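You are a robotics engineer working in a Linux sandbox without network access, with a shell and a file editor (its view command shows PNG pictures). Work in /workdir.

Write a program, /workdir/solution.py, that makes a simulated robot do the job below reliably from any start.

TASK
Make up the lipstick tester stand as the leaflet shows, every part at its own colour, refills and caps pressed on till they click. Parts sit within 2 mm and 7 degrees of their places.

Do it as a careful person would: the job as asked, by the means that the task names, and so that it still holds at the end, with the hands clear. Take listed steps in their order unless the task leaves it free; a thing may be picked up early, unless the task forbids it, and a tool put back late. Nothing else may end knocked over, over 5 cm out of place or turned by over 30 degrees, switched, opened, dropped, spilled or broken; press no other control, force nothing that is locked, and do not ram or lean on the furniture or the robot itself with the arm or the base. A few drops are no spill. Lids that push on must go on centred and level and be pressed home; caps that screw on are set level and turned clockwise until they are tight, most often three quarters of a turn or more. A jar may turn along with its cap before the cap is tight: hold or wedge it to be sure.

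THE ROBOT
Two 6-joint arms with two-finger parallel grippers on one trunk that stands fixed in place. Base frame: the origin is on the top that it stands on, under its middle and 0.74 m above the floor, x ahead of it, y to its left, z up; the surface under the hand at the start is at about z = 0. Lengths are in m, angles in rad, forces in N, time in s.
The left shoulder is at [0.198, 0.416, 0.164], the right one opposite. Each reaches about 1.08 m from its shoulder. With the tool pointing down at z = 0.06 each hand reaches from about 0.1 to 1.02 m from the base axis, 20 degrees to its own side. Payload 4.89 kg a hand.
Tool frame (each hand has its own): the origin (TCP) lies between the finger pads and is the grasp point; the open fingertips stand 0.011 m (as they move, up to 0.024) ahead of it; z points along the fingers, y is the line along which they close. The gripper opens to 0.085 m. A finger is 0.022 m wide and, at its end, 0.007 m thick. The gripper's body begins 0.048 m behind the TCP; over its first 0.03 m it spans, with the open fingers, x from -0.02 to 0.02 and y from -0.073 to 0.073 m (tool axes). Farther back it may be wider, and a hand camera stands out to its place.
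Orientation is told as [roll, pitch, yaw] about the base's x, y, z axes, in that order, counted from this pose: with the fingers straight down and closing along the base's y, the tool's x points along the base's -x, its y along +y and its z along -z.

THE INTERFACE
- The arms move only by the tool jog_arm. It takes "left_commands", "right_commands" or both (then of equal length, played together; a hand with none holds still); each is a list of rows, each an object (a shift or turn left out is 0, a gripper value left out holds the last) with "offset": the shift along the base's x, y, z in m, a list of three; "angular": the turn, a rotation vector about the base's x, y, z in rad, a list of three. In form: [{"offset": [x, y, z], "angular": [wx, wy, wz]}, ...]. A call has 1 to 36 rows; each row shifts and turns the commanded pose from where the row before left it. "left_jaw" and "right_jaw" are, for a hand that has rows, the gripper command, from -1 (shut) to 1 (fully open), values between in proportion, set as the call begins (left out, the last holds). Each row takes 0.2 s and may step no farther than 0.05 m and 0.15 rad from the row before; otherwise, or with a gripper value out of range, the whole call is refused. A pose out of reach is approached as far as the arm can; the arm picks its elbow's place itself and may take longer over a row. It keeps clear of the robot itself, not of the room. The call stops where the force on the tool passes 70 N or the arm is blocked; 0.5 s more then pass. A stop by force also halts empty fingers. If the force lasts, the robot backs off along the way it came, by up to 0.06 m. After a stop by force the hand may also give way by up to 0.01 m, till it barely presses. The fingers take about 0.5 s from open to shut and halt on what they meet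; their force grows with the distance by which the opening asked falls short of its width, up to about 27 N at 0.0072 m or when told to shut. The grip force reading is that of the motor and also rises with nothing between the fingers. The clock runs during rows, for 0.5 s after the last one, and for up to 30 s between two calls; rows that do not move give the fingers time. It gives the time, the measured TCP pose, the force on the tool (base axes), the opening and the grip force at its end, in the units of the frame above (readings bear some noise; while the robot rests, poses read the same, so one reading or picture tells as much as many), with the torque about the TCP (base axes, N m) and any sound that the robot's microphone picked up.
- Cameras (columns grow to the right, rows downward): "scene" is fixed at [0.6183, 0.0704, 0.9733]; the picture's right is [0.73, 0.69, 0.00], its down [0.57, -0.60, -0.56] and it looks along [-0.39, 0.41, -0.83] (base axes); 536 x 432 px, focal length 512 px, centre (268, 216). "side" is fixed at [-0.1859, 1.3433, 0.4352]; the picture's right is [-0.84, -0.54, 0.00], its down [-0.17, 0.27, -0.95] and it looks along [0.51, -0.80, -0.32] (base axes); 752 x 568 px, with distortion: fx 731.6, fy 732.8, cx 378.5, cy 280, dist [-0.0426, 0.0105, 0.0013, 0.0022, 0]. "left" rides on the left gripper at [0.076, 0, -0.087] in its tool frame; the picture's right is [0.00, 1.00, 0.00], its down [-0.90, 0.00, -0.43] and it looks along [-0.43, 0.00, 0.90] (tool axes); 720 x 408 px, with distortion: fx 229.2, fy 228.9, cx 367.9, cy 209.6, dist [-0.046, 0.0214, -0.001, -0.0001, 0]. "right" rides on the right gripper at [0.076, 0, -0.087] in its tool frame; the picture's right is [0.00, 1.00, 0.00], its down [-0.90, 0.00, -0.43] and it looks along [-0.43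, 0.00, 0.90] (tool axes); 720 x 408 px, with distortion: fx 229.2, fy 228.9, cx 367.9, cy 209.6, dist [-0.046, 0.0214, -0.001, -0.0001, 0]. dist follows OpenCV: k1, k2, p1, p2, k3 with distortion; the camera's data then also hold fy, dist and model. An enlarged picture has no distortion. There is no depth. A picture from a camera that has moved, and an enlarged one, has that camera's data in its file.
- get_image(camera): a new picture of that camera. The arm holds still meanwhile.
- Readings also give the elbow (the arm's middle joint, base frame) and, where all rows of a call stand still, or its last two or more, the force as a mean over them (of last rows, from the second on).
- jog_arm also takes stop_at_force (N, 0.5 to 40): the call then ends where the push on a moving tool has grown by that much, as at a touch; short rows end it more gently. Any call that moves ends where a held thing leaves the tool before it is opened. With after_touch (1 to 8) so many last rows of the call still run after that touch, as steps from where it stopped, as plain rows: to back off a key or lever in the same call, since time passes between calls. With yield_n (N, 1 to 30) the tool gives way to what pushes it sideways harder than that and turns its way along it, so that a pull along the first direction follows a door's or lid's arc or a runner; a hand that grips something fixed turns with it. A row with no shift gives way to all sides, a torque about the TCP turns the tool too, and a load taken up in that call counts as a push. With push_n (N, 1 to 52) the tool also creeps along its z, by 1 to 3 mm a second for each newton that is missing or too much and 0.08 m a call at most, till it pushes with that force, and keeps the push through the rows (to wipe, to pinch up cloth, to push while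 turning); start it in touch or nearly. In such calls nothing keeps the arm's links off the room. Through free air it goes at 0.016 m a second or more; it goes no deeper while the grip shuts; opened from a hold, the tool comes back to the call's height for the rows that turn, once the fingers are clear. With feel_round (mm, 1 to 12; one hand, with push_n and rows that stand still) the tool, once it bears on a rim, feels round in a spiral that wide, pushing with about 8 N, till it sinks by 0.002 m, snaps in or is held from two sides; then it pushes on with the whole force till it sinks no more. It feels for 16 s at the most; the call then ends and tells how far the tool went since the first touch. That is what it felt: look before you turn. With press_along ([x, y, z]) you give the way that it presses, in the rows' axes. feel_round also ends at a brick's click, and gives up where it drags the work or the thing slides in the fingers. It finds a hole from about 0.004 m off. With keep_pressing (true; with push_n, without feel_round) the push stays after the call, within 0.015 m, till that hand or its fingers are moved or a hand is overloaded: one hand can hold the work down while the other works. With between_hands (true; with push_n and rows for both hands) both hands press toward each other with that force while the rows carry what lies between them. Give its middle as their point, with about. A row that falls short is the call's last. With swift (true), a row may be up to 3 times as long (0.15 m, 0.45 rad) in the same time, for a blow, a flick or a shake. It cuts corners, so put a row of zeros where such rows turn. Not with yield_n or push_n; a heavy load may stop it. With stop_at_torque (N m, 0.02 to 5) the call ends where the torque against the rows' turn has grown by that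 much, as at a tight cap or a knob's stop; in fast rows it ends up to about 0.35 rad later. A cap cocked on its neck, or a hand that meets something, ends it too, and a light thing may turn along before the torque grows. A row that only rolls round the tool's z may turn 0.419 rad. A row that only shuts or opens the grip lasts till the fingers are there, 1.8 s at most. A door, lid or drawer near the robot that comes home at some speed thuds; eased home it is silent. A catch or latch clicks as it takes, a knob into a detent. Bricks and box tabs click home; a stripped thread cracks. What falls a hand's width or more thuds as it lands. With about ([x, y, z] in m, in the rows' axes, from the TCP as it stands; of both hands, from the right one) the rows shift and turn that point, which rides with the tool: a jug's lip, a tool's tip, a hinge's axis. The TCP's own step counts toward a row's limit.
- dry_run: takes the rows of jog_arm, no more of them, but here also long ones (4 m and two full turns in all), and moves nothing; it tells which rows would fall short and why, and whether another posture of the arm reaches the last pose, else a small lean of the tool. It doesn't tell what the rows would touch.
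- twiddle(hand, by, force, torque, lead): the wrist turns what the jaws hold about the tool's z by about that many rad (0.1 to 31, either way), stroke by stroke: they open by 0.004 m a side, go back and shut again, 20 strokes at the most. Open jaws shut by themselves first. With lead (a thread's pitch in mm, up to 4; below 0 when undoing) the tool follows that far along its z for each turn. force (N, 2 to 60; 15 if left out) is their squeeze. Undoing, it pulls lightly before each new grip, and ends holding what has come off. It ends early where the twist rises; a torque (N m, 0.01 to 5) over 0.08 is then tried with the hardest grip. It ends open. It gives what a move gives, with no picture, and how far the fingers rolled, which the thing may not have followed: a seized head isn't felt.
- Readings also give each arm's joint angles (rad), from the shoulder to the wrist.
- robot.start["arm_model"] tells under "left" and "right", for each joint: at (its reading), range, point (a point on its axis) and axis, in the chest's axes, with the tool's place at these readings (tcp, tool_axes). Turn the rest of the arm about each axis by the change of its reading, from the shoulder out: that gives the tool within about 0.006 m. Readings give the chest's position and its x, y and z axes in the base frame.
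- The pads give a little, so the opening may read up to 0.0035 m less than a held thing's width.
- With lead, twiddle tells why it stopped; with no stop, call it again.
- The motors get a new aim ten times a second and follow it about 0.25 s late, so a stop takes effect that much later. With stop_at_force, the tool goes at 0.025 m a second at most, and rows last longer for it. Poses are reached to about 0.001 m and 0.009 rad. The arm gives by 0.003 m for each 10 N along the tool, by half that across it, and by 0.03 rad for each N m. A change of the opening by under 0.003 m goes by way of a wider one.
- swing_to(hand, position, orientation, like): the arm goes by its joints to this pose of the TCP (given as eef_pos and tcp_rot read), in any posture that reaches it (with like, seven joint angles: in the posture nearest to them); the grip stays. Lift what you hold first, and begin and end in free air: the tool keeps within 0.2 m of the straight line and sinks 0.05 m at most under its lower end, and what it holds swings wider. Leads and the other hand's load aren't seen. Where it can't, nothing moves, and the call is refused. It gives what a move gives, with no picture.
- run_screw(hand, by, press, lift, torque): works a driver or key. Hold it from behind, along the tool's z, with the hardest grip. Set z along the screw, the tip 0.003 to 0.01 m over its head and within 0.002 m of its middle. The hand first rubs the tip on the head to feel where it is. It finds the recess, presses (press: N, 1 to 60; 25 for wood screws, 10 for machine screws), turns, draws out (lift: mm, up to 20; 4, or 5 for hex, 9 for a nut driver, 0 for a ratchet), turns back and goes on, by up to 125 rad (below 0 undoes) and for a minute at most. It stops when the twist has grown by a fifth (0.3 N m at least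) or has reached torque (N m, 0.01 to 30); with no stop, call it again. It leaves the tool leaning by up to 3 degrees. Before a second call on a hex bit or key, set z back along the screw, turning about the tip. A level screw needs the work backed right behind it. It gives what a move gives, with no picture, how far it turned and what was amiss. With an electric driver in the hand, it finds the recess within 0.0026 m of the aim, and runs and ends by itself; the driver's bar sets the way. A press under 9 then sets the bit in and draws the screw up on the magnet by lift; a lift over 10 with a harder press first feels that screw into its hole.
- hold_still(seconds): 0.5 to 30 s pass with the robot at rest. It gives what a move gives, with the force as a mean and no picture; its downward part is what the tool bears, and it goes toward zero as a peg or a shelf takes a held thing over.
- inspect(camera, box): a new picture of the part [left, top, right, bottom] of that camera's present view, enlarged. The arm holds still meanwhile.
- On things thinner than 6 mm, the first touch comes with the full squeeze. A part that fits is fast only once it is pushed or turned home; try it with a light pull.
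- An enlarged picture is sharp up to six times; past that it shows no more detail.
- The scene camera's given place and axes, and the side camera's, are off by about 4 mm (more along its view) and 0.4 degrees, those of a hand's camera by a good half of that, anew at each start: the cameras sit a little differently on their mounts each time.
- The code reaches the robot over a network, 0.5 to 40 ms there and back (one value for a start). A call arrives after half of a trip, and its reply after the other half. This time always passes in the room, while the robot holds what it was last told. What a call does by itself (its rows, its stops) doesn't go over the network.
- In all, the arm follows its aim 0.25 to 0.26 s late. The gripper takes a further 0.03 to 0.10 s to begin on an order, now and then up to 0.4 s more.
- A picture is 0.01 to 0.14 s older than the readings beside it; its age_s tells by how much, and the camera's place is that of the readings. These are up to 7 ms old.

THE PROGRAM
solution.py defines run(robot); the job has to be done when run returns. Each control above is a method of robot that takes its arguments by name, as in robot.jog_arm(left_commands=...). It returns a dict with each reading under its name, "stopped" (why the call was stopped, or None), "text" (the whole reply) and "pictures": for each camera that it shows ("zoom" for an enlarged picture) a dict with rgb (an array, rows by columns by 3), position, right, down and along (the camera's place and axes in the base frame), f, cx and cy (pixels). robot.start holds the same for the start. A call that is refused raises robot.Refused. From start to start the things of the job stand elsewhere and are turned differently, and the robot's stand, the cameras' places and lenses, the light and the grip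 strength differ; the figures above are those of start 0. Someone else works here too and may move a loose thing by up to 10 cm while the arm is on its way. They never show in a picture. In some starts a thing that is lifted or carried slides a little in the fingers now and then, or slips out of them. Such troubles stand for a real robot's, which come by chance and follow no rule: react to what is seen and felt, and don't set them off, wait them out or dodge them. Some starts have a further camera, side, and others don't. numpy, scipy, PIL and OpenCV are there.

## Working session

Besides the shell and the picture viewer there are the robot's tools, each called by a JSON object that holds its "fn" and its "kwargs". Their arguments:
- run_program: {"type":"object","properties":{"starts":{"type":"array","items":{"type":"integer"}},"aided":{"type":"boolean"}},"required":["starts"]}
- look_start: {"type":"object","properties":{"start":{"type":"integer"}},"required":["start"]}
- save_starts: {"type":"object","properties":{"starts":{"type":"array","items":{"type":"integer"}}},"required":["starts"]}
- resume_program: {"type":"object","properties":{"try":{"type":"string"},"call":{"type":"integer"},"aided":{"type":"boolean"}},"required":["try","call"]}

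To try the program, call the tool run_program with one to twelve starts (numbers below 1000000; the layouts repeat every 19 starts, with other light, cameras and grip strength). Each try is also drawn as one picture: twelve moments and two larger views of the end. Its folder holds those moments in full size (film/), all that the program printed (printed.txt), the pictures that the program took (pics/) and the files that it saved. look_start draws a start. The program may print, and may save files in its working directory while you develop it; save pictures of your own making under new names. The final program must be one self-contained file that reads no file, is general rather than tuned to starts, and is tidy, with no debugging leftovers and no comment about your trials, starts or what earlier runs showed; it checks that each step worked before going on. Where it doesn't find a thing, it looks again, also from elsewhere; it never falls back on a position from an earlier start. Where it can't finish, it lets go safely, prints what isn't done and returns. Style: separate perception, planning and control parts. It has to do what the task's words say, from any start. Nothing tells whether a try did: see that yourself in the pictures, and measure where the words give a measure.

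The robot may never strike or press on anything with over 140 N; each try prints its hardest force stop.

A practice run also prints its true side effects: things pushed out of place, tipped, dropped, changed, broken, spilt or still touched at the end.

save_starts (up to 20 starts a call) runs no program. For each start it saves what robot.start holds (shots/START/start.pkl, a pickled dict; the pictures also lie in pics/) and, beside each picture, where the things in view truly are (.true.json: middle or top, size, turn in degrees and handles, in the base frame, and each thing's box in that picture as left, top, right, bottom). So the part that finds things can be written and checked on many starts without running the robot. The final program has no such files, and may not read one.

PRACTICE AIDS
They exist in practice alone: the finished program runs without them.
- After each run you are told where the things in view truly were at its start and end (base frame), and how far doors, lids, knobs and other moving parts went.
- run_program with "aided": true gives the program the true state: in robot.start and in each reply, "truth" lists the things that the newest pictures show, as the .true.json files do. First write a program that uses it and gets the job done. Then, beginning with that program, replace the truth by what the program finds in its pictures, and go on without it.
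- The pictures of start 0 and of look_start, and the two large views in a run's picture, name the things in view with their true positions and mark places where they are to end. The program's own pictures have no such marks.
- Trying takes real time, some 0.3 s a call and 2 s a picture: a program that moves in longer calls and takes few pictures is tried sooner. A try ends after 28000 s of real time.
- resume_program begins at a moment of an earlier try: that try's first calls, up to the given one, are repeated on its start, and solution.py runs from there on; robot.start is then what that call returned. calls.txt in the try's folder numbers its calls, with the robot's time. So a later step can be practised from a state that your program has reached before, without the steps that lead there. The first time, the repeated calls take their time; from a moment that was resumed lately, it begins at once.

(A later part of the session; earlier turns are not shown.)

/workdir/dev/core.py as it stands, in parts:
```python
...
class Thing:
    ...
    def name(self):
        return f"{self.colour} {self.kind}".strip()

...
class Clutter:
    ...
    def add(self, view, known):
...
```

```bash
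cd /workdir && cat src/f_plan.py
```

```text
# ======================================================================================
# Planning
# ======================================================================================

GRIP_FROM = {"case": 0.018, "refill": 0.0235, "cap": 0.018, "sign": 0.074}
LYING_HEIGHT = {"case": 0.011, "refill": 0.0105, "cap": 0.0105}
LIKE_TURNS = {"case": 4, "refill": 24, "cap": 24, "sign": 2}
WIDE, AJAR = 0.018, 0.009
HOVER, SAFE_HEIGHT = 0.06, 0.115
MARGINS = (0.0, 0.003, 0.006, 0.009, 0.015, 0.024)
FINGER_COST = np.array([np.inf, 8, 3, 1.2, 0.5, 0.1, 0])
BODY_COST = np.array([np.inf, 20, 8, 3, 1.5, 0.4, 0])
SET_DOWN_COST, LAY_DOWN_COST = 5.0, 15.0


@functools.lru_cache(maxsize=64)
def hand_skin(opening):
    """Points on the fingers, and on the rest of the hand."""
    solids = hand_solids(opening)
    return (np.concatenate([s.skin(0.005) for s in solids if s.high > -0.025]),
            np.concatenate([s.skin(0.011) for s in solids if s.high <= -0.025]))


@dataclass(eq=False)
class Hold:
    """A way to hold a part: the tool's pose in its frame, and the opening on the way there."""
    pose: np.ndarray
    width: float
    opening: float
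    doubt: float
    turns: int
    lean: float
    bite: float
    fits: bool


def make_hold(part, lean, bite=0.009, start=None, play=WIDE, askew=False):
    """The tool leans about its closing line; the pads begin at a height on the part and bite so far past its axis."""
    kind, rotation = part.kind, turn(np.radians(lean) * Y) @ DOWN
    height = (start or GRIP_FROM[kind]) + bite * abs(rotation[2, 2]) + PAD_HALF_WIDTH * abs(rotation[0, 2])
    pose = frame(height * Z + (bite - tip_reach(WIDTH[kind])) * rotation[:, 2], rotation)
    shallow = max(0.009 - bite - 0.008 * abs(rotation[2, 2]) * (abs(lean) > 42), 0)
    edge_on = kind == "sign" and lean > -5
    doubt = 200 * shallow + 20 * (0.009 - bite) + 200 * (WIDE - play) + askew * (3 + 1000 * (0.009 - bite)) + bool(start) + 2 * edge_on
    return Hold(pose, WIDTH[kind], WIDTH[kind] * (1.4 if askew else 1) + play, doubt, 24 if askew else LIKE_TURNS[kind], lean, bite,
                not start and not askew and -30 <= lean <= 76 and bite > -0.005)


def usual_holds(part):
    leans = (0, 10, -10, 20, -20, 30, -30, 40) + (() if part.kind == "sign" else (50, 60, 68, 75, -45, -55))
    bites = (0.009,) if part.tilt < 0.3 or part.kind == "sign" else (0.009, 0.006, 0.004, 0.0025, 0.001)
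    return [make_hold(part, lean, bite) for lean in leans for bite in bites]


def corner_holds(sign, play=WIDE, higher=0.0):
    """Holds all along the sign's top edge and round its upper corners."""
    return [replace(hold, pose=shifted(hold.pose, aside * X + higher * Z), doubt=hold.doubt + 20 * abs(aside) + 200 * higher, fits=True)
            for hold in (make_hold(sign, lean, play=play) for lean in range(-60, 91, 15))
            for aside in (-0.052, -0.03, 0, 0.03, 0.052) if aside * hold.lean > 0 or abs(hold.lean) <= 30]


def awkward_holds(part):
    """Holds for a part that is hard to get at; most are only good for moving it to a better place."""
    if part.kind == "sign":
        return corner_holds(part) + corner_holds(part, AJAR) + corner_holds(part, AJAR, 0.01)
    if part.tilt < 0.3:
        bites = [(bite, False) for bite in (0.009, 0.005, 0.001, -0.004, -0.0065)] + [(0.009, True), (0.001, True)]
        return [make_hold(part, lean, bite, None, play, askew) for lean in (-45, -30, -15, 0, 15, 30, 40, 50, 60)
                for play in (WIDE, AJAR) for bite, askew in (bites if part.kind == "case" else bites[:2])]
    if part.tilt > np.pi - 0.3:
        return [make_hold(part, side * lean, bite, start, play) for side in (1, -1) for lean in (120, 132, 144, 162, 180)
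                for bite in (0.009, 0.004, 0.001) for start in (0.002, 0.008) for play in (WIDE, AJAR)]
    return [make_hold(part, side * lean, bite, start, play) for side in (1, -1) for lean in range(28, 156, 8)
            for bite in (0.008, 0.004, 0.001, -0.001) for start in (None, 0.016, 0.010, 0.004) for play in (WIDE, AJAR)]


def endwise_holds(part):
    """Holds by the two ends, for a part that lies along something; a refill's bullet is touched only as a last resort."""
    length = HEIGHT[part.kind]
    return [Hold(frame(length / 2 * Z + (bite - tip_reach(length)) * X + aside * Y, np.array([side * Y, side * Z, X]).T),
                 length, length + play, 2 + 200 * (WIDE - play) + 20 * (part.kind == "refill"), 24, 0, bite, False)
            for side in (1, -1) for aside in (0, 0.007, -0.007) for bite in (0.006, 0.002) for play in (WIDE, AJAR)]


def presses():
    """Ways to press on the lying sign with the open fingertips: the tool's pose and the tips in its frame, and a doubt."""
    places = [(0, 0, yaw) for yaw in range(0, 360, 30)] + [(side * 0.036, 0, yaw) for side in (1, -1) for yaw in (0, 180)]
    places += [(0, side * 0.056, yaw) for side in (1, -1) for yaw in (90, 270)]
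    for (x, y, yaw), lean in itertools.product(places, np.radians([0, 20, -20, 35, -35])):
        touch = np.linalg.inv(flat_sign(0 * X, 0.0)) @ pointing_down((x, y, WIDTH["sign"]), np.radians(yaw))
        tool = touch @ frame(0 * X, turn(lean * Y)) @ frame((np.sign(lean) * PAD_HALF_WIDTH, 0, -tip_reach(FULL_OPENING)))
        yield tool, carry(touch, np.array([0.046 * Y, -0.046 * Y])), 0.5 * bool(x or y) + 3 * abs(lean) + 1.5 * (not y) * np.sin(np.radians(yaw)) ** 2


def span(part, tool):
    """How far apart a part keeps the fingers."""
    return (HEIGHT if abs(part.pose[:3, 2] @ tool[:3, 1]) > 0.85 else WIDTH)[part.kind]


def fills(opening, part, tool):
    return max(span(part, tool) - 0.0055, 0.0015) < opening < span(part, tool) + 0.011


def ways_to_hold(part):
    """Families of holds, the better ones first, each with the part as the closing fingers will turn it."""
    yield part, usual_holds(part)
    yield part, awkward_holds(part)
    if part.kind != "sign" and abs(part.pose[2, 2]) < 0.6:
        yield replace(part), endwise_holds(part)
    if part.kind != "sign" and abs(part.pose[2, 2]) < 0.2:
        for skew in np.radians([20, -20, 40, -40]):
            play = AJAR + (2 * PAD_HALF_WIDTH * abs(np.sin(skew)) + WIDTH[part.kind]) / np.cos(skew) - WIDTH[part.kind]
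            holds = [make_hold(part, side * lean, bite, HEIGHT[part.kind] / 2 - PAD_HALF_WIDTH + 0.003 * (part.kind == "refill"), play)
                     for side in (1, -1) for lean in range(28, 156, 8) for bite in (0.005, 0.001)]
            yield replace(part, pose=nudged(part, np.r_[0 * X, skew * Z])), [replace(hold, doubt=3 + 5 * abs(skew)) for hold in holds]


def like_poses(part, count):
    """The poses that differ from a part's own by equal turns about its axis."""
    return part.pose @ standing(np.zeros(3), np.arange(count) * 2 * np.pi / count)


def backed(poses, distance):
    return poses @ frame(-distance * Z)


def rise(part):
    """How far a part has to go straight up to come free."""
    return 0.012 if part.corners[:, 2].min() < 0.003 else 0.03


def clamped(part, tool, opening):
    """A part as the closing fingers leave it: midway between them and square to their pads, or a case by two corners."""
    inside = np.linalg.inv(tool) @ part.pose
    if span(part, tool) > WIDTH[part.kind]:
        return replace(part, pose=shifted(part.pose, tool[:3, 1] * ((origin(tool) - part.middle) @ tool[:3, 1])))
    axis = unit(inside[:3, 2] * (1, 0, 1))
    squared = frame(carry(inside, HEIGHT[part.kind] / 2 * Z[None])[0] * (1, 0, 1) - HEIGHT[part.kind] / 2 * axis,
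                    np.stack([np.cross(Y, axis), Y, axis], -1))
    askew = part.kind == "case" and part.tilt < 0.3 and opening > WIDTH["case"] + 0.005
    return replace(part, pose=tool @ squared @ standing(np.zeros(3), askew * np.pi / 4))


def nearest_like(goal, pose):
    """Of the poses that look the same as a goal, the one nearest to this pose."""
    spin = bearing((axes(goal.pose).T @ axes(pose))[:, 1]) - np.pi / 2
    spin -= wrap(spin, 2 * np.pi / LIKE_TURNS[goal.kind]) * (goal.kind in ("case", "sign"))
    return goal.pose @ standing(np.zeros(3), spin)


def load_points(part, tool):
    """Points on a held part, in the tool's frame."""
    return carry(np.linalg.inv(tool), part.skin(0.008))


def survey_pose(base, reach, azimuth, height):
    """The tool pointing down, with the wide side of the picture along the arm."""
    return pointing_down(base * (1, 1, 0) + reach * heading(azimuth) + height * Z, azimuth - np.pi / 2)


def next_part(scene, base, setbacks):
    """The part to do next: of the first unfinished step, the one with the fewest setbacks and the nearest seat.

    A cap that will stand in the shoulder's way goes last in its step.
    """
    def rank(key):
        reach = norm((scene.seat(*key).middle - base)[:2])
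        return setbacks[key] // 3, key[0] == "cap" and reach < 0.21, reach
    return next((min(set(step) - scene.seated, key=rank) for step in STEPS if not scene.seated.issuperset(step)), None)


class Planner:
    """Chooses grasps, places and routes that keep clear of the robot's body and of what stands on the table."""

    def __init__(self, arm, others, scene, part_key=None):
        self.arm, self.others, self.scene = arm, others, scene
        self.heights, self.rests = scene.relief(part_key), {}
        self.grown = np.array([cv2.dilate(self.heights, disc(margin)) for margin in MARGINS + (0.045,)])
        points = np.concatenate([thing.skin(0.015) for thing in scene.things(part_key) if thing.kind != "stand"] + [np.zeros((0, 3))])
        self.tall = points[(points[:, 2] > 0.07) & (norm(points - arm.base) < 0.3)]
        self.bounds = TABLE_GRID.low + TABLE_GRID.cell * np.percentile(np.argwhere(scene.table)[:, ::-1], (0.1, 99.9), 0)

    def room(self, points, layers=slice(len(MARGINS))):
        """How many of the margins all points (in the last but one axis) keep."""
        cells = np.clip(np.int32(TABLE_GRID.cells(points) + 0.5), 0, np.array(TABLE_GRID.shape[::-1]) - 1)
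        return (points[..., 2] > self.grown[layers][:, cells[..., 1], cells[..., 0]] + 0.0012).all(-1).sum(0)

    def shoulder_cost(self, q, points):
        gap = self.arm.shoulder_gap(q, points)
        return np.where(gap > 0.002, 5 * ramp(gap, 0.022, 0.002), np.inf)

    def elbow_cost(self, q):
        """The camera does not see what stands on the floor behind the arm, so the elbow should stay near the table."""
        ends = np.stack(self.arm.capsules(q)[5][:2], -2)[..., :2]
        return 14 * ramp(abs(ends - np.clip(ends, *self.bounds)).sum(-1).max(-1), 0.2, 0.28) ** 2

    def cost(self, poses, opening, load=None):
        """What each tool pose costs for being near to things; infinite where it is not allowed."""
        fingers, body = hand_skin(round(opening, 3))
        cost = np.full(len(poses), np.inf)
        outposts = np.concatenate([square(PAD_HALF_WIDTH, opening / 2 + out) + (tip_reach(opening) - back) * Z
                                   for out, back in ((0, 0), (0.008, 0), (0.015, 0.01), (0.03, 0.036))])
        index = np.flatnonzero(self.room(carry(poses, outposts), slice(1)))
        if len(index) > 600:
            cost[index] = np.concatenate([self.cost(poses[some], opening, load) for some in np.array_split(index, len(index) // 300)])
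            return cost
        q = self.arm.joints(poses[index])
        gap = self.arm.clearance(np.nan_to_num(q, nan=9.0), opening, self.others)
        index, q, gap = (a[gap > 0.003] for a in (index, q, gap))
        wrist = np.concatenate([np.linspace(a, b, 5, axis=-2) - r * Z for a, b, r in self.arm.capsules(q)[6:9]], -2)
        cost[index] = (2 * ramp(gap, 0.025, 0.007) + 8 * ramp(gap, 0.007, 0.003) + self.shoulder_cost(q, self.tall) + self.elbow_cost(q)
                       + np.where(self.room(wrist, slice(-1, None)), 0, np.inf) + BODY_COST[self.room(carry(poses[index], body))])
        if load is not None:
            cost[index] += self.shoulder_cost(q, carry(poses[index], load))
            fingers = np.concatenate([fingers, load])
        cost[index] += FINGER_COST[self.room(carry(poses[index], fingers))]
        return cost

    def worst(self, stages):
        """The greatest cost of each candidate over several stages, each given as poses and opening."""
        cost = np.zeros(len(stages[0][0]))
        for poses, opening in stages:
            good = np.isfinite(cost)
            cost[good] = np.maximum(cost[good], self.cost(poses[good], opening))
        return cost

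    def sight(self, poses, thing):
        """For each tool pose, the share of a thing's upper half that the camera sees past the other things."""
        points = np.linspace(thing.middle, thing.ends[1], 3)
        lines = np.linspace(points, carry(poses, CAMERA_EYE[None]), 90, axis=-2)
        return self.room(lines[..., 5:, :], slice(1)).mean(-1)

    def effort(self, poses, q):
        """A small cost for leaning the tool and for moving the joints far."""
        lean = np.arccos(np.clip(-poses[:, 2, 2], -1, 1))
        return lean + 0.5 * ramp(-poses[:, 2, 0], 0, 1) + 0.15 * np.nan_to_num(abs(self.arm.joints(poses) - q).max(-1))

    def picks(self, part, holds, q):
        """For each hold that can be had: its cost, the best tool pose for it, and the hold; the cheapest first."""
        found = []
        for width, opening, turns in sorted({(hold.width, hold.opening, hold.turns) for hold in holds}):
            group = [hold for hold in holds if (hold.width, hold.opening, hold.turns) == (width, opening, turns)]
            poses = (like_poses(part, turns) @ np.array([hold.pose for hold in group])[:, None]).reshape(-1, 4, 4)
            cost = self.worst([(poses, opening), (poses, width), (shifted(poses, rise(part) * Z), width)]
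                              + [(backed(poses, HOVER * share), opening) for share in (0.3, 0.6, 1)]) + self.effort(poses, q)
            good = np.isfinite(cost)
            cost[good] += 1.5 * (1 - self.sight(poses[good], part))
            found += [(costs.min() + hold.doubt, options[costs.argmin()], hold) for hold, costs, options
                      in zip(group, cost.reshape(-1, turns), poses.reshape(-1, turns, 4, 4)) if np.isfinite(costs.min())]
        return sorted(found, key=lambda pick: pick[0])

    def lowering(self, part, goals, hold, lift, q):
        """The cost of lowering a held part to each of these goals, letting go and rising again."""
        poses, opening = goals @ hold, span(part, part.pose @ hold) + AJAR
        return self.worst([(shifted(poses, lift * share * Z), opening) for share in (0, 0.3, 0.6, 1)]) + self.effort(poses, q)

    def fitting(self, part, hold, q):
        """The cost of pressing a held part home, and the best pose of the part for that."""
        goals = like_poses(self.scene.seat(*part.key), LIKE_TURNS[part.kind])
        cost = self.lowering(part, goals, hold, SAFE_HEIGHT - SEAT[part.kind], q)
        marks = carry(np.linalg.inv(shifted(goals @ hold, 0.03 * Z)), swatch_middles(self.scene.stand.pose)).reshape(-1, 3)
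        hidden = np.any([solid.hides(CAMERA_EYE, marks, 0.005) for solid in hand_solids(WIDTH[part.kind])[1:]], 0)
        cost += 0.3 * hidden.reshape(-1, 4).sum(1) + 2 * ramp(hold[2, 2], -0.6, -0.25)
        cost += self.shoulder_cost(np.nan_to_num(self.arm.joints(goals @ hold)), self.scene.seat(*part.key).skin(0.015))
        return cost.min(), goals[cost.argmin()]

    def pressing(self, part, q):
        """The best way to grip a part that stands in its seat, in the form that transfer gives."""
        picks = self.picks(part, [make_hold(part, lean, play=WIDE if part.key == SIGN else AJAR) for lean in (0, 15, -15, 30, -30, 45)], q)
        return (*picks[0][1:], True) if picks else None

    def free_spots(self, near, count=5):
        """Places on the table with room all round, within easy reach, the nearest first."""
        room = cv2.distanceTransform(np.uint8(self.scene.table & (self.heights == 0)), cv2.DIST_L2, 5) * TABLE_GRID.cell
        cells = np.argwhere(room[::4, ::4] > 0.03) * 4
        points = np.c_[TABLE_GRID.low + TABLE_GRID.cell * cells[:, ::-1], np.zeros(len(cells))]
        reach = norm((points - self.arm.base)[:, :2])
        cost = norm(points - near) + 12 * np.maximum(0.08 - room[tuple(cells.T)], 0) + 5 * np.maximum(abs(reach - 0.36) - 0.1, 0)
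        spots = []
        for point in points[np.argsort(cost)[:800]]:
            if len(spots) < count and all(norm(point - spot) > 0.05 for spot in spots):
                spots.append(point)
        return spots

    def resting_poses(self, part, q):
        """Poses for a part on free spots: upright, lying and on its head, each with the cost of going on from there."""
        if part.key not in self.rests:
            spots = standing(np.reshape(self.free_spots(part.middle * (1, 1, 0)), (-1, 1, 3)), np.radians(np.arange(0, 360, 15))).reshape(-1, 4, 4)
            level = frame(LYING_HEIGHT[part.kind] * Z - HEIGHT[part.kind] / 2 * X, turn(np.pi / 2 * Y))
            lying = (spots[:, None] @ level @ standing(np.zeros(3), np.arange(4) * np.pi / 2)).reshape(-1, 4, 4)
            hold = make_hold(part, 56, 0.0025)
            onward = self.worst([(backed(lying @ hold.pose, far), hold.opening) for far in (0, HOVER)]) + self.effort(lying @ hold.pose, q)
            self.rests[part.key] = (np.concatenate([spots, lying, spots @ frame(HEIGHT[part.kind] * Z, DOWN)]),
                                    np.r_[np.zeros(len(spots)), LAY_DOWN_COST + onward.reshape(-1, 4).min(1).repeat(4), np.full(len(spots), 3 * LAY_DOWN_COST)])
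        return self.rests[part.key]

    def setting_down(self, part, hold, q):
        """The cost of putting a held part on a free spot, and its pose there."""
        goals, onward = self.resting_poses(part, q)
        cost = self.lowering(part, goals, hold, 0.04, q) + onward
        return (cost.min(), goals[cost.argmin()]) if len(goals) else (np.inf, None)

    def transfer(self, part, q, reluctance=0.0, homeward=True):
        """The best way to take a part: its cost, then the tool's pose, the hold and whether it can go home in that hold."""
        least, best, detour = np.inf, None, None
        for turned, holds in ways_to_hold(part):
            picks = self.picks(turned, holds, q) if least > SET_DOWN_COST + 3 + LAY_DOWN_COST * (turned is not part) else []
            for cost, pose, hold in picks:
                if homeward and hold.fits and cost < least:
                    cost += self.fitting(part, hold.pose, self.arm.joints(pose))[0]
                    if cost < least:
                        least, best = cost, (pose, hold, True)
            if part.kind == "sign" or least < SET_DOWN_COST + 2:
                continue
            upright = replace(part, pose=np.eye(4))
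            detour = detour or SET_DOWN_COST + reluctance + min(20, *(self.fitting(part, hold.pose, q)[0] for hold in usual_holds(upright)))
            for cost, pose, hold in sorted({(pick[2].lean, pick[2].bite > 0.005): pick for pick in picks[::-1]}.values(), key=lambda pick: pick[0]):
                if cost + detour < least:
                    cost += detour + self.setting_down(part, hold.pose, self.arm.joints(pose))[0]
                    if cost < least:
                        least, best = cost, (pose, hold, False)
        return least, best

    def blocker(self, part, q):
        """The loose neighbour that is most in the way of taking a part, if it could be taken without such neighbours."""
        near = [other for other in self.scene.loose.values()
                if other.key != part.key and other.kind != "sign" and norm(other.middle - part.middle) < 0.12]
        cleared = replace(self.scene, loose={key: other for key, other in self.scene.loose.items() if other not in near})
        plan = near and Planner(self.arm, self.others, cleared, part.key).transfer(part, q)[1]
        if not plan:
            return None
        hand = carry(plan[0], np.concatenate(hand_skin(round(plan[1].opening, 3))))
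        return min(near, key=lambda other: segment_distance(hand, *other.ends).min())

    def overhang_cost(self, sign, poses, q):
        """The cost of taking the sign home from each of these poses, in which it lies out over the table's edge."""
        cost = np.full(len(poses), np.inf)
        for hold in corner_holds(sign):
            tools = (poses[:, None] @ like_poses(replace(sign, pose=np.eye(4)), 2) @ hold.pose).reshape(-1, 4, 4)
            taking = self.worst([(backed(tools, far), hold.opening) for far in (0, -0.005, HOVER)]).reshape(-1, 2).min(1)
            if np.isfinite(taking).any():
                cost = np.minimum(cost, taking + hold.doubt + self.fitting(sign, hold.pose, q)[0])
        return cost

    def slide_path(self, sign, q):
        """Poses in which a fallen sign slides past everything to the table's left edge, where the fingers can take it; or None."""
        yaws = np.radians(np.arange(0, 360, 15))
        rows, columns = np.mgrid[self.scene.edge_row - 6:0:-4, :TABLE_GRID.shape[1]:4]
        places = np.stack([columns, rows, 0 * rows], -1) * TABLE_GRID.cell + np.r_[TABLE_GRID.low, 0]
        reach = norm((places - self.arm.base)[..., :2])
        toll = 1 + 4 * ramp(reach, 0.26, 0.19) + 50 * (ramp(reach, 0.19, 0.17) + ramp(reach, 0.66, 0.72) + ramp(places[..., 0] - self.bounds[0, 0], 0.12, 0.06))
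        toll += 2 * (cv2.dilate(self.heights, disc(0.11)) > 0.09)[rows, columns]
        offsets, taken = np.stack(np.meshgrid(*[np.arange(-32, 33) * TABLE_GRID.cell] * 2, [0]), -1)[:, :, 0], np.float32(self.grown[2] > 0)
        covers = [np.float32((abs(offsets @ heading(yaw)) < 0.05) & (abs(offsets @ heading(yaw + np.pi / 2)) < 0.07)) for yaw in yaws]
        toll = toll + 3 * np.sqrt([abs(cv2.filter2D(taken, -1, cover)[rows, columns]) for cover in covers])
        first = (np.argmin(abs(wrap(yaws - bearing(sign.pose[:3, 2])))), *np.unravel_index(np.argmin(norm(places - sign.middle)), reach.shape))
        total = np.full(toll.shape, np.inf)
        total[first] = 0
        for _ in range(120):
            slid = ndimage.minimum_filter(total, (1, 3, 3))
            total = np.minimum(total, np.minimum(slid, ndimage.minimum_filter1d(slid, 3, 0, mode="wrap") + 0.9) + toll)
        ends = np.argwhere(np.isfinite(total[:, 0]) & (abs(places[0, :, 0] - self.arm.base[0] - 0.36) < 0.14) & (np.arange(reach.shape[1]) % 2 == 0))
        cost = 0.03 * total[:, 0][tuple(ends.T)] + self.overhang_cost(sign, flat_sign(places[0, ends[:, 1]], yaws[ends[:, 0]]), q)
        if not np.isfinite(cost).any():
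            return None
        nodes, steps = [np.insert(ends[cost.argmin()], 1, 0)], np.array(list(itertools.product((-1, 0, 1), repeat=3)))
        while total[tuple(nodes[-1])] > 0:
            near = np.c_[(nodes[-1][0] + steps[:, 0]) % len(yaws), np.clip(nodes[-1][1:] + steps[:, 1:], 0, np.array(reach.shape) - 1)]
            nodes.append(near[np.argmin(total[tuple(near.T)] + 0.9 * abs(steps[:, 0]) + 0.02 * norm(steps))])
        return np.array([flat_sign(sign.middle, bearing(sign.pose[:3, 2]))] + [flat_sign(places[r, c], yaws[k]) for k, r, c in nodes[-2::-1]])

    def dragging(self, sign, path):
        """Tool poses that press on the sign with the open fingertips and take it as far along a path as they can."""
        best, edge = (np.inf, []), TABLE_GRID.point(self.scene.edge_row, 0)[1]
        face = sign.pose[:3, 1] / sign.pose[2, 1]
        for press, tips, doubt in presses():
            tools, tips = path @ press, carry(path, tips)
            levels = sign.middle[2] - (tips[0] - sign.middle)[:, :2] @ face[:2]
            high = max(levels.max() - WIDTH["sign"] / 2, 0) * (norm(origin(path) - origin(path[0])) < 0.06)
            cost = self.cost(shifted(tools, high[:, None] * Z + 0.002 * Z), FULL_OPENING)
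            jumps = np.r_[0, abs(np.diff(self.arm.joints(tools), axis=0)).max(1)]
            count = np.logical_and.accumulate((cost < 9) & (jumps < 1) & (tips[..., 1].max(1) < edge + 0.03) & (tips[..., 1].min(1) < edge - 0.012)).sum()
            if count > 1:
                worth = cost[:count].max() + 2 * (len(path) - count) + 300 * np.ptp(levels) + doubt
                best = min(best, (worth, shifted(tools[:count], high[0] * Z)), key=lambda b: b[0])
        return best[1]

    def climbs(self, pose, height, opening, load):
        """The best way from a pose up to where the hand and its load pass over everything, and its cost."""
        points = np.concatenate(hand_skin(round(opening, 3)) + (() if load is None else (load,)))
        up = max(0.0, height - carry(pose, points)[:, 2].min())
        out = unit((origin(pose) - self.arm.base) * (1, 1, 0))
        ways = [between(pose, shifted(pose, up * Z + far * out), 8) for far in (0, 0.03, 0.06, 0.1, 0.15, -0.04, -0.08)]
        ways += [between(pose, backed(pose, far), 8) for far in (0.06, 0.12) if far * -pose[2, 2] >= up]
        costs = self.cost(np.concatenate(ways), opening, load).reshape(len(ways), 8)
        stuck = np.logical_and.accumulate(np.isinf(costs), 1) & (np.arange(8) < 5) & np.isfinite(self.arm.joints(np.array(ways))).all(-1)
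        costs = np.where(stuck, 100, costs)[:, 1:].mean(1) + 2 * norm(origin(np.array(ways)[:, -1]) - origin(pose))
        return ways[costs.argmin()], costs.min()

    def route(self, start, goal, opening, load=None):
        """Legs of tool poses from start to goal: straight if it is near, else up, across by the joints and down."""
        direct = between(start, goal, 8)
        if norm(origin(goal) - origin(start)) < 0.07 and norm(rotvec(axes(goal) @ axes(start).T)) < 0.5:
            if np.isfinite(self.cost(direct[1:], opening, load)).all():
                return [direct]
        best = (np.inf, None)
        for height in (SAFE_HEIGHT + 0.015, 0.18, 0.24, 0.30):
            (up, first), (down, last) = (self.climbs(pose, height, opening, load) for pose in (start, goal))
            if not np.isfinite(first + last):
                continue
            ends = self.arm.joints(np.array([up[-1], down[-1]]))
            for stops in self.detours(ends, height):
                across = self.arm.links(np.concatenate([np.linspace(a, b, int(abs(b - a).max() / 0.05) + 2)[1:]
                                                        for a, b in zip(stops, stops[1:])]))["pose"]
                cost = self.cost(across, opening, load).max() + 0.3 * len(stops) + 5 * height
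                best = min(best, (cost, [up, across, between(down[-1], goal, 8)]), key=lambda b: b[0])
                if best[0] < 3.5:
                    return best[1]
        return best[1]

    def detours(self, ends, height):
        """Joint postures to pass through: none, then ones with the tool upright at an easy reach."""
        yield ends
        for reach in (0.32, 0.42):
            easy = self.arm.joints(pointing_down(self.arm.base * (1, 1, 0) + reach * X + (height + 0.07) * Z, 0.0))
            first, last = (np.r_[end[0], easy[1:5], end[5]] for end in ends)
            yield ends[0], (first + last) / 2, ends[1]
            yield ends[0], first, last, ends[1]

    def viewpoints(self, thing, opening, q, count, height, load=None):
        """Tool poses from which the camera looks down on a thing from different sides."""
        point = thing.middle
        yaws, aside = (a.ravel() for a in np.meshgrid(np.radians(np.arange(0, 360, 20)), (0.0, 0.06, 0.12, 0.18)))
        out = unit((point - self.arm.base) * (1, 1, 0))
        poses = pointing_down(point * (1, 1, 0) + height * Z + aside[:, None] * out + 0.02 * heading(yaws), yaws)
        if thing.kind == "sign":
            poses, aside = np.concatenate([poses @ frame(side * Y) for side in (0.11, -0.11)]), np.tile(aside, 2)
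        eyes = carry(poses, CAMERA_EYE[None])[:, 0]
        toward_fingers = -dot(poses[:, :3, 0], unit(point - eyes))
        cost = (self.cost(poses, opening, load) + self.effort(poses, q) + 10 * aside
                + 12 * ramp(toward_fingers, 0.45, 0.65) + 5 * (1 - self.sight(poses, thing)))
        chosen = []
        while len(chosen) < count and np.isfinite(cost.min()):
            chosen.append(poses[cost.argmin()])
            cost = cost + 6 * ramp(norm(eyes - eyes[cost.argmin()]), 0.15, 0.0)
        return chosen
```

```bash
cd /workdir && cat > dev/lint.py <<'E'
import ast,sys,collections,builtins
src=open('/workdir/dev/core.py').read(); t=ast.parse(src)
uses=collections.Counter()
for n in ast.walk(t):
    if isinstance(n,ast.Name) and isinstance(n.ctx,ast.Load): uses[n.id]+=1
    if isinstance(n,ast.Attribute) and isinstance(n.ctx,ast.Load): uses[n.attr]+=1
top=set()
for n in t.body:
    if isinstance(n,(ast.FunctionDef,ast.ClassDef)): top.add(n.name)
    if isinstance(n,ast.Assign): top|={x.id for tg in n.targets for x in ast.walk(tg) if isinstance(x,ast.Name)}
    if isinstance(n,(ast.Import,ast.ImportFrom)): top|={a.asname or a.name for a in n.names}
print('unused top',[x for x in top if not uses[x]])
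for cl in [n for n in t.body if isinstance(n,ast.ClassDef)]:
    for m in cl.body:
        if isinstance(m,ast.FunctionDef) and not uses[m.name] and not m.name.startswith('__'): print('unused method',cl.name,m.name)
        if isinstance(m,ast.AnnAssign) and not uses[m.target.id]: print('unused field',cl.name,m.target.id)
for n in ast.walk(t):
    if isinstance(n,ast.Attribute) and isinstance(n.ctx,ast.Store) and not uses[n.attr]: print('unused attr',n.attr,n.lineno)
    if isinstance(n,ast.FunctionDef):
        st={x.id for x in ast.walk(n) if isinstance(x,ast.Name) and isinstance(x.ctx,ast.Store)}|{a.arg for a in n.args.args}
        ld={x.id for x in ast.walk(n) if isinstance(x,ast.Name) and isinstance(x.ctx,ast.Load)}
        if st-ld-{'_','self'}: print('unused local',n.name,st-ld-{'_','self'})
        if st&(top|set(dir(builtins)))-{'_'}: print('shadow',n.name,st&(top|set(dir(builtins)))-{'_'})
W=int(sys.argv[1]) if len(sys.argv)>1 else 130
L=[(i+1,l) for i,l in enumerate(src.split('\n')) if len(l)>W]
print(len(L),'long lines; max',max(map(len,src.split('\n'))))
E
python3 dev/lint.py 130; python3 dev/lint.py 120 | tail -1;  python3 dev/lint.py 140 | tail -1; grep -h TROUBLE runs/02[4569]*/log.txt | sed 's/^#[0-9]* [0-9]*s //' | sort | uniq -c; which black yapf autopep8 ruff
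```

```text
unused top ['run']
shadow segment_distance {'along'}
shadow fit_shape {'square'}
shadow press_home {'presses'}
50 long lines; max 160
127 long lines; max 160
19 long lines; max 160
     19 TROUBLE a part is not to be seen
      9 TROUBLE the arm did not get where it was sent
      6 TROUBLE the fingers did not close on the part
      1 TROUBLE the part cannot go home in this hold
      2 TROUBLE the part does not go in
      9 TROUBLE the part does not hold still
      1 TROUBLE the part is not in its seat
     15 TROUBLE the part is not in the fingers
      8 TROUBLE the part is not where it was
      5 TROUBLE there is no free way
     24 TROUBLE there is no way to take the partwhich: no black in (/usr/local/sbin:/usr/local/bin:/usr/sbin:/usr/bin:/sbin:/bin)
which: no yapf in (/usr/local/sbin:/usr/local/bin:/usr/sbin:/usr/bin:/sbin:/bin)
which: no autopep8 in (/usr/local/sbin:/usr/local/bin:/usr/sbin:/usr/bin:/sbin:/bin)
which: no ruff in (/usr/local/sbin:/usr/local/bin:/usr/sbin:/usr/bin:/sbin:/bin)
```

```bash
cd /workdir && for f in runs/02[4569]*/log.txt; do n=$(grep -c TROUBLE $f); if [ $n -gt 0 ]; then echo "$f: $(grep TROUBLE $f | sed 's/^#[0-9]* [0-9]*s TROUBLE //' | sort | uniq -c | tr -s ' ' | tr '\n' ';')"; fi; done; awk 'length>130 {print FILENAME":"FNR":"length": "$0}' src/*.py | cut -c5-
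```

```text
runs/024_start110/log.txt:  1 the part does not go in; 1 the part is not where it was;
runs/024_start112/log.txt:  9 a part is not to be seen;
runs/024_start113/log.txt:  10 a part is not to be seen; 3 the fingers did not close on the part; 1 the part cannot go home in this hold; 1 the part is not in the fingers; 3 the part is not where it was;
runs/024_start114/log.txt:  2 the part is not in the fingers;
runs/024_start115/log.txt:  8 the part does not hold still; 1 the part is not in the fingers;
runs/024_start116/log.txt:  1 the fingers did not close on the part;
runs/024_start117/log.txt:  1 the part is not where it was;
runs/025_start120/log.txt:  1 the arm did not get where it was sent; 1 the part does not go in; 1 the part does not hold still; 2 the part is not in the fingers; 1 the part is not where it was; 18 there is no way to take the part;
runs/025_start122/log.txt:  1 the part is not in the fingers;
runs/025_start125/log.txt:  1 the arm did not get where it was sent; 2 the part is not in the fingers;
runs/025_start126/log.txt:  1 the part is not in the fingers;
runs/025_start127/log.txt:  2 the part is not in the fingers;
runs/026_start128/log.txt:  1 the part is not where it was;
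runs/026_start129/log.txt:  1 the part is not in its seat;
runs/026_start130/log.txt:  1 the fingers did not close on the part;
runs/026_start131/log.txt:  1 the fingers did not close on the part;
runs/026_start132/log.txt:  7 the arm did not get where it was sent; 1 the part is not in the fingers; 1 the part is not where it was;
runs/026_start134/log.txt:  1 the part is not in the fingers; 5 there is no free way; 6 there is no way to take the part;
runs/029_start145/log.txt:  1 the part is not in the fingers;
a_base.py:252:133:         housing, bulge, upper = (segment_distance(points, a[..., None, :], b[..., None, :]) - r for a, b, r in self.capsules(q)[2:5])
a_base.py:266:135:         wrist = [k["wrist2"] + d * link for d in (-0.02, 0.02, 0.06, 0.1)] + [k["wrist1"] + d * k["side"] for d in (-0.02, 0.03, 0.08)]
b_things.py:35:142: SIGN_RING = np.concatenate([[(-0.07, 0, 0), (0.07, 0, 0)], circle(0.01, 24)[:7] + (0.06, 0.09, 0), circle(0.01, 24)[6:13] + (-0.06, 0.09, 0)])
b_things.py:40:141:     "refill": [Prism(circle(0.0076), 0.0015, 0.020, "gold", "gold"), *SHAPES["refill"][1:3], Prism(circle(0.0061), 0.0425, 0.059, "colour")],
c_see.py:149:134:             _, _, stats, middles = cv2.connectedComponentsWithStats(cv2.morphologyEx(mask, cv2.MORPH_OPEN, np.ones((3, 3), np.uint8)))
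c_see.py:201:134:         filled = {paint: (c * seen[paint]).sum() / ((c * np.maximum(self.open, seen[paint])).sum() + 3) for paint, c in cover.items()}
c_see.py:251:137:     good = (norm(cross) > 0.2) & (abs(dot(eyes[b] - eyes[a], unit(cross))) < 0.007) & (reach > 0.08) & (abs(points[:, 2] - 0.05) < 0.055)
c_see.py:344:153:         yaw, far, aside = (a.ravel() for a in np.meshgrid(np.radians(np.arange(0, 180, 4)), np.linspace(-0.05, 0.05, 11), np.linspace(-0.016, 0.016, 9)))
c_see.py:346:131:         pale = np.mean([(v.sample("pale", carry(poses, plate)) - v.sample("table", carry(poses, plate))).mean(1) for v in near], 0)
d_fine.py:125:133:             rough = fit_shape(Thing("rack", "", standing(centre, yaw)), near, "xyw", (0.008, 0.008, 0.005, 0.004, 0.002, 0.002, 0.0))
d_fine.py:191:133:         found += [Thing("case", colour, along(foot + 0.011 * Z - 0.018 * way, way)) for way in heading(np.radians([0, 45, 90, 135]))]
d_fine.py:304:132:         rejected = sum(other.key == part.key and norm(np.subtract(other.ends, part.ends)).max() < 0.015 for other in scene.rejected)
d_fine.py:307:138:     parts = [part for part in candidates(views, scene.fixtures(), scene.supports()) if part.score > 0.25 and part.key not in scene.seated]
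e_map.py:55:154:         inward = cv2.distanceTransform(np.uint8((blocked > 0) | ~cv2.dilate(np.uint8(table), disc(0.003)).astype(bool)), cv2.DIST_L2, 3) * TABLE_GRID.cell
e_map.py:176:131:         groups += [np.array([TABLE_GRID.point(4 * row, 4 * column) + levels[k] * Z for k, row, column in best])] * (len(best) > 12)
e_map.py:185:145:     rim = np.array([(x, 0, z) for x in (-0.082, -0.05, 0.05, 0.082) for z in (-0.062, -0.03, 0.03, 0.062) if (abs(x) > 0.07) != (abs(z) > 0.05)])
e_map.py:191:143:         merits.append(sum((v.sample("pale", inner) - v.sample("table", inner)).mean(1) - 0.7 * v.sample("pale", outer).mean(1) for v in views))
e_map.py:243:143:     found = [(TABLE_GRID.point(*middle[::-1]), min(area / (600 if key == SIGN else 40), 1)) for middle, area in zip(middles[1:], stats[1:, 4])]
e_map.py:248:135:     found = [(Thing(*key, flat_sign(point, 0.0)) if key == SIGN else Thing("spot", "", frame(point)), merit) for point, merit in found]
e_map.py:298:142:     fits = [fit_in_hand(replace(part, pose=nudged(part, far * moves[1])), view, moves, (10, 1, FIRM)) for far in (0, -2.5, 2.5, -5, 5, -8, 8)]
e_map.py:308:143:     moves = 0.001 * np.array([np.r_[closing, 0 * X], np.r_[axis, 0 * X], np.r_[np.cross(closing, axis), 0 * X], np.r_[pivot, closing] / lever])
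e_map.py:342:146:     coloured = np.concatenate([view.sample(colour, points)[view.unhidden(points, others, 0.002)] for colour, points in zip(scene.colours, marks)])
e_map.py:362:135:     moves = np.r_[freedoms(seat, "xyz"), [0.001 * np.r_[seat.pose[:3, 1], -2 * seat.pose[:3, 0] / HEIGHT["sign"]]]][:3 + (key == SIGN)]
f_plan.py:46:135:     doubt = 200 * shallow + 20 * (0.009 - bite) + 200 * (WIDE - play) + askew * (3 + 1000 * (0.009 - bite)) + bool(start) + 2 * edge_on
f_plan.py:47:132:     return Hold(pose, WIDTH[kind], WIDTH[kind] * (1.4 if askew else 1) + play, doubt, 24 if askew else LIKE_TURNS[kind], lean, bite,
f_plan.py:59:136:     return [replace(hold, pose=shifted(hold.pose, aside * X + higher * Z), doubt=hold.doubt + 20 * abs(aside) + 200 * higher, fits=True)
f_plan.py:94:150:         yield tool, carry(touch, np.array([0.046 * Y, -0.046 * Y])), 0.5 * bool(x or y) + 3 * abs(lean) + 1.5 * (not y) * np.sin(np.radians(yaw)) ** 2
f_plan.py:115:135:             holds = [make_hold(part, side * lean, bite, HEIGHT[part.kind] / 2 - PAD_HALF_WIDTH + 0.003 * (part.kind == "refill"), play)
f_plan.py:117:134:             yield replace(part, pose=nudged(part, np.r_[0 * X, skew * Z])), [replace(hold, doubt=3 + 5 * abs(skew)) for hold in holds]
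f_plan.py:181:134:         points = np.concatenate([thing.skin(0.015) for thing in scene.things(part_key) if thing.kind != "stand"] + [np.zeros((0, 3))])
f_plan.py:207:134:             cost[index] = np.concatenate([self.cost(poses[some], opening, load) for some in np.array_split(index, len(index) // 300)])
f_plan.py:213:136:         cost[index] = (2 * ramp(gap, 0.025, 0.007) + 8 * ramp(gap, 0.007, 0.003) + self.shoulder_cost(q, self.tall) + self.elbow_cost(q)
f_plan.py:271:139:         picks = self.picks(part, [make_hold(part, lean, play=WIDE if part.key == SIGN else AJAR) for lean in (0, 15, -15, 30, -30, 45)], q)
f_plan.py:290:147:             spots = standing(np.reshape(self.free_spots(part.middle * (1, 1, 0)), (-1, 1, 3)), np.radians(np.arange(0, 360, 15))).reshape(-1, 4, 4)
f_plan.py:294:139:             onward = self.worst([(backed(lying @ hold.pose, far), hold.opening) for far in (0, HOVER)]) + self.effort(lying @ hold.pose, q)
f_plan.py:296:160:                                     np.r_[np.zeros(len(spots)), LAY_DOWN_COST + onward.reshape(-1, 4).min(1).repeat(4), np.full(len(spots), 3 * LAY_DOWN_COST)])
f_plan.py:318:140:             detour = detour or SET_DOWN_COST + reluctance + min(20, *(self.fitting(part, hold.pose, q)[0] for hold in usual_holds(upright)))
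f_plan.py:319:148:             for cost, pose, hold in sorted({(pick[2].lean, pick[2].bite > 0.005): pick for pick in picks[::-1]}.values(), key=lambda pick: pick[0]):
f_plan.py:348:131:         """Poses in which a fallen sign slides past everything to the table's left edge, where the fingers can take it; or None."""
f_plan.py:353:160:         toll = 1 + 4 * ramp(reach, 0.26, 0.19) + 50 * (ramp(reach, 0.19, 0.17) + ramp(reach, 0.66, 0.72) + ramp(places[..., 0] - self.bounds[0, 0], 0.12, 0.06))
f_plan.py:355:140:         offsets, taken = np.stack(np.meshgrid(*[np.arange(-32, 33) * TABLE_GRID.cell] * 2, [0]), -1)[:, :, 0], np.float32(self.grown[2] > 0)
f_plan.py:356:134:         covers = [np.float32((abs(offsets @ heading(yaw)) < 0.05) & (abs(offsets @ heading(yaw + np.pi / 2)) < 0.07)) for yaw in yaws]
f_plan.py:358:143:         first = (np.argmin(abs(wrap(yaws - bearing(sign.pose[:3, 2])))), *np.unravel_index(np.argmin(norm(places - sign.middle)), reach.shape))
f_plan.py:364:149:         ends = np.argwhere(np.isfinite(total[:, 0]) & (abs(places[0, :, 0] - self.arm.base[0] - 0.36) < 0.14) & (np.arange(reach.shape[1]) % 2 == 0))
f_plan.py:370:135:             near = np.c_[(nodes[-1][0] + steps[:, 0]) % len(yaws), np.clip(nodes[-1][1:] + steps[:, 1:], 0, np.array(reach.shape) - 1)]
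f_plan.py:372:142:         return np.array([flat_sign(sign.middle, bearing(sign.pose[:3, 2]))] + [flat_sign(places[r, c], yaws[k]) for k, r, c in nodes[-2::-1]])
f_plan.py:384:154:             count = np.logical_and.accumulate((cost < 9) & (jumps < 1) & (tips[..., 1].max(1) < edge + 0.03) & (tips[..., 1].min(1) < edge - 0.012)).sum()
f_plan.py:398:137:         stuck = np.logical_and.accumulate(np.isinf(costs), 1) & (np.arange(8) < 5) & np.isfinite(self.arm.joints(np.array(ways))).all(-1)
g_hand.py:26:139:         return frame(self.reply[self.name + "_eef_pos"], Rotation.from_euler("xyz", self.reply[self.name + "_tcp_rot"]).as_matrix() @ DOWN)
h_job.py:244:132:             if not hand.shift_to(backed(pose, 0.008), SLOW, stop_at_force=4) or not hand.shift_to(pose, 2 * CREEP, stop_at_force=4):
```

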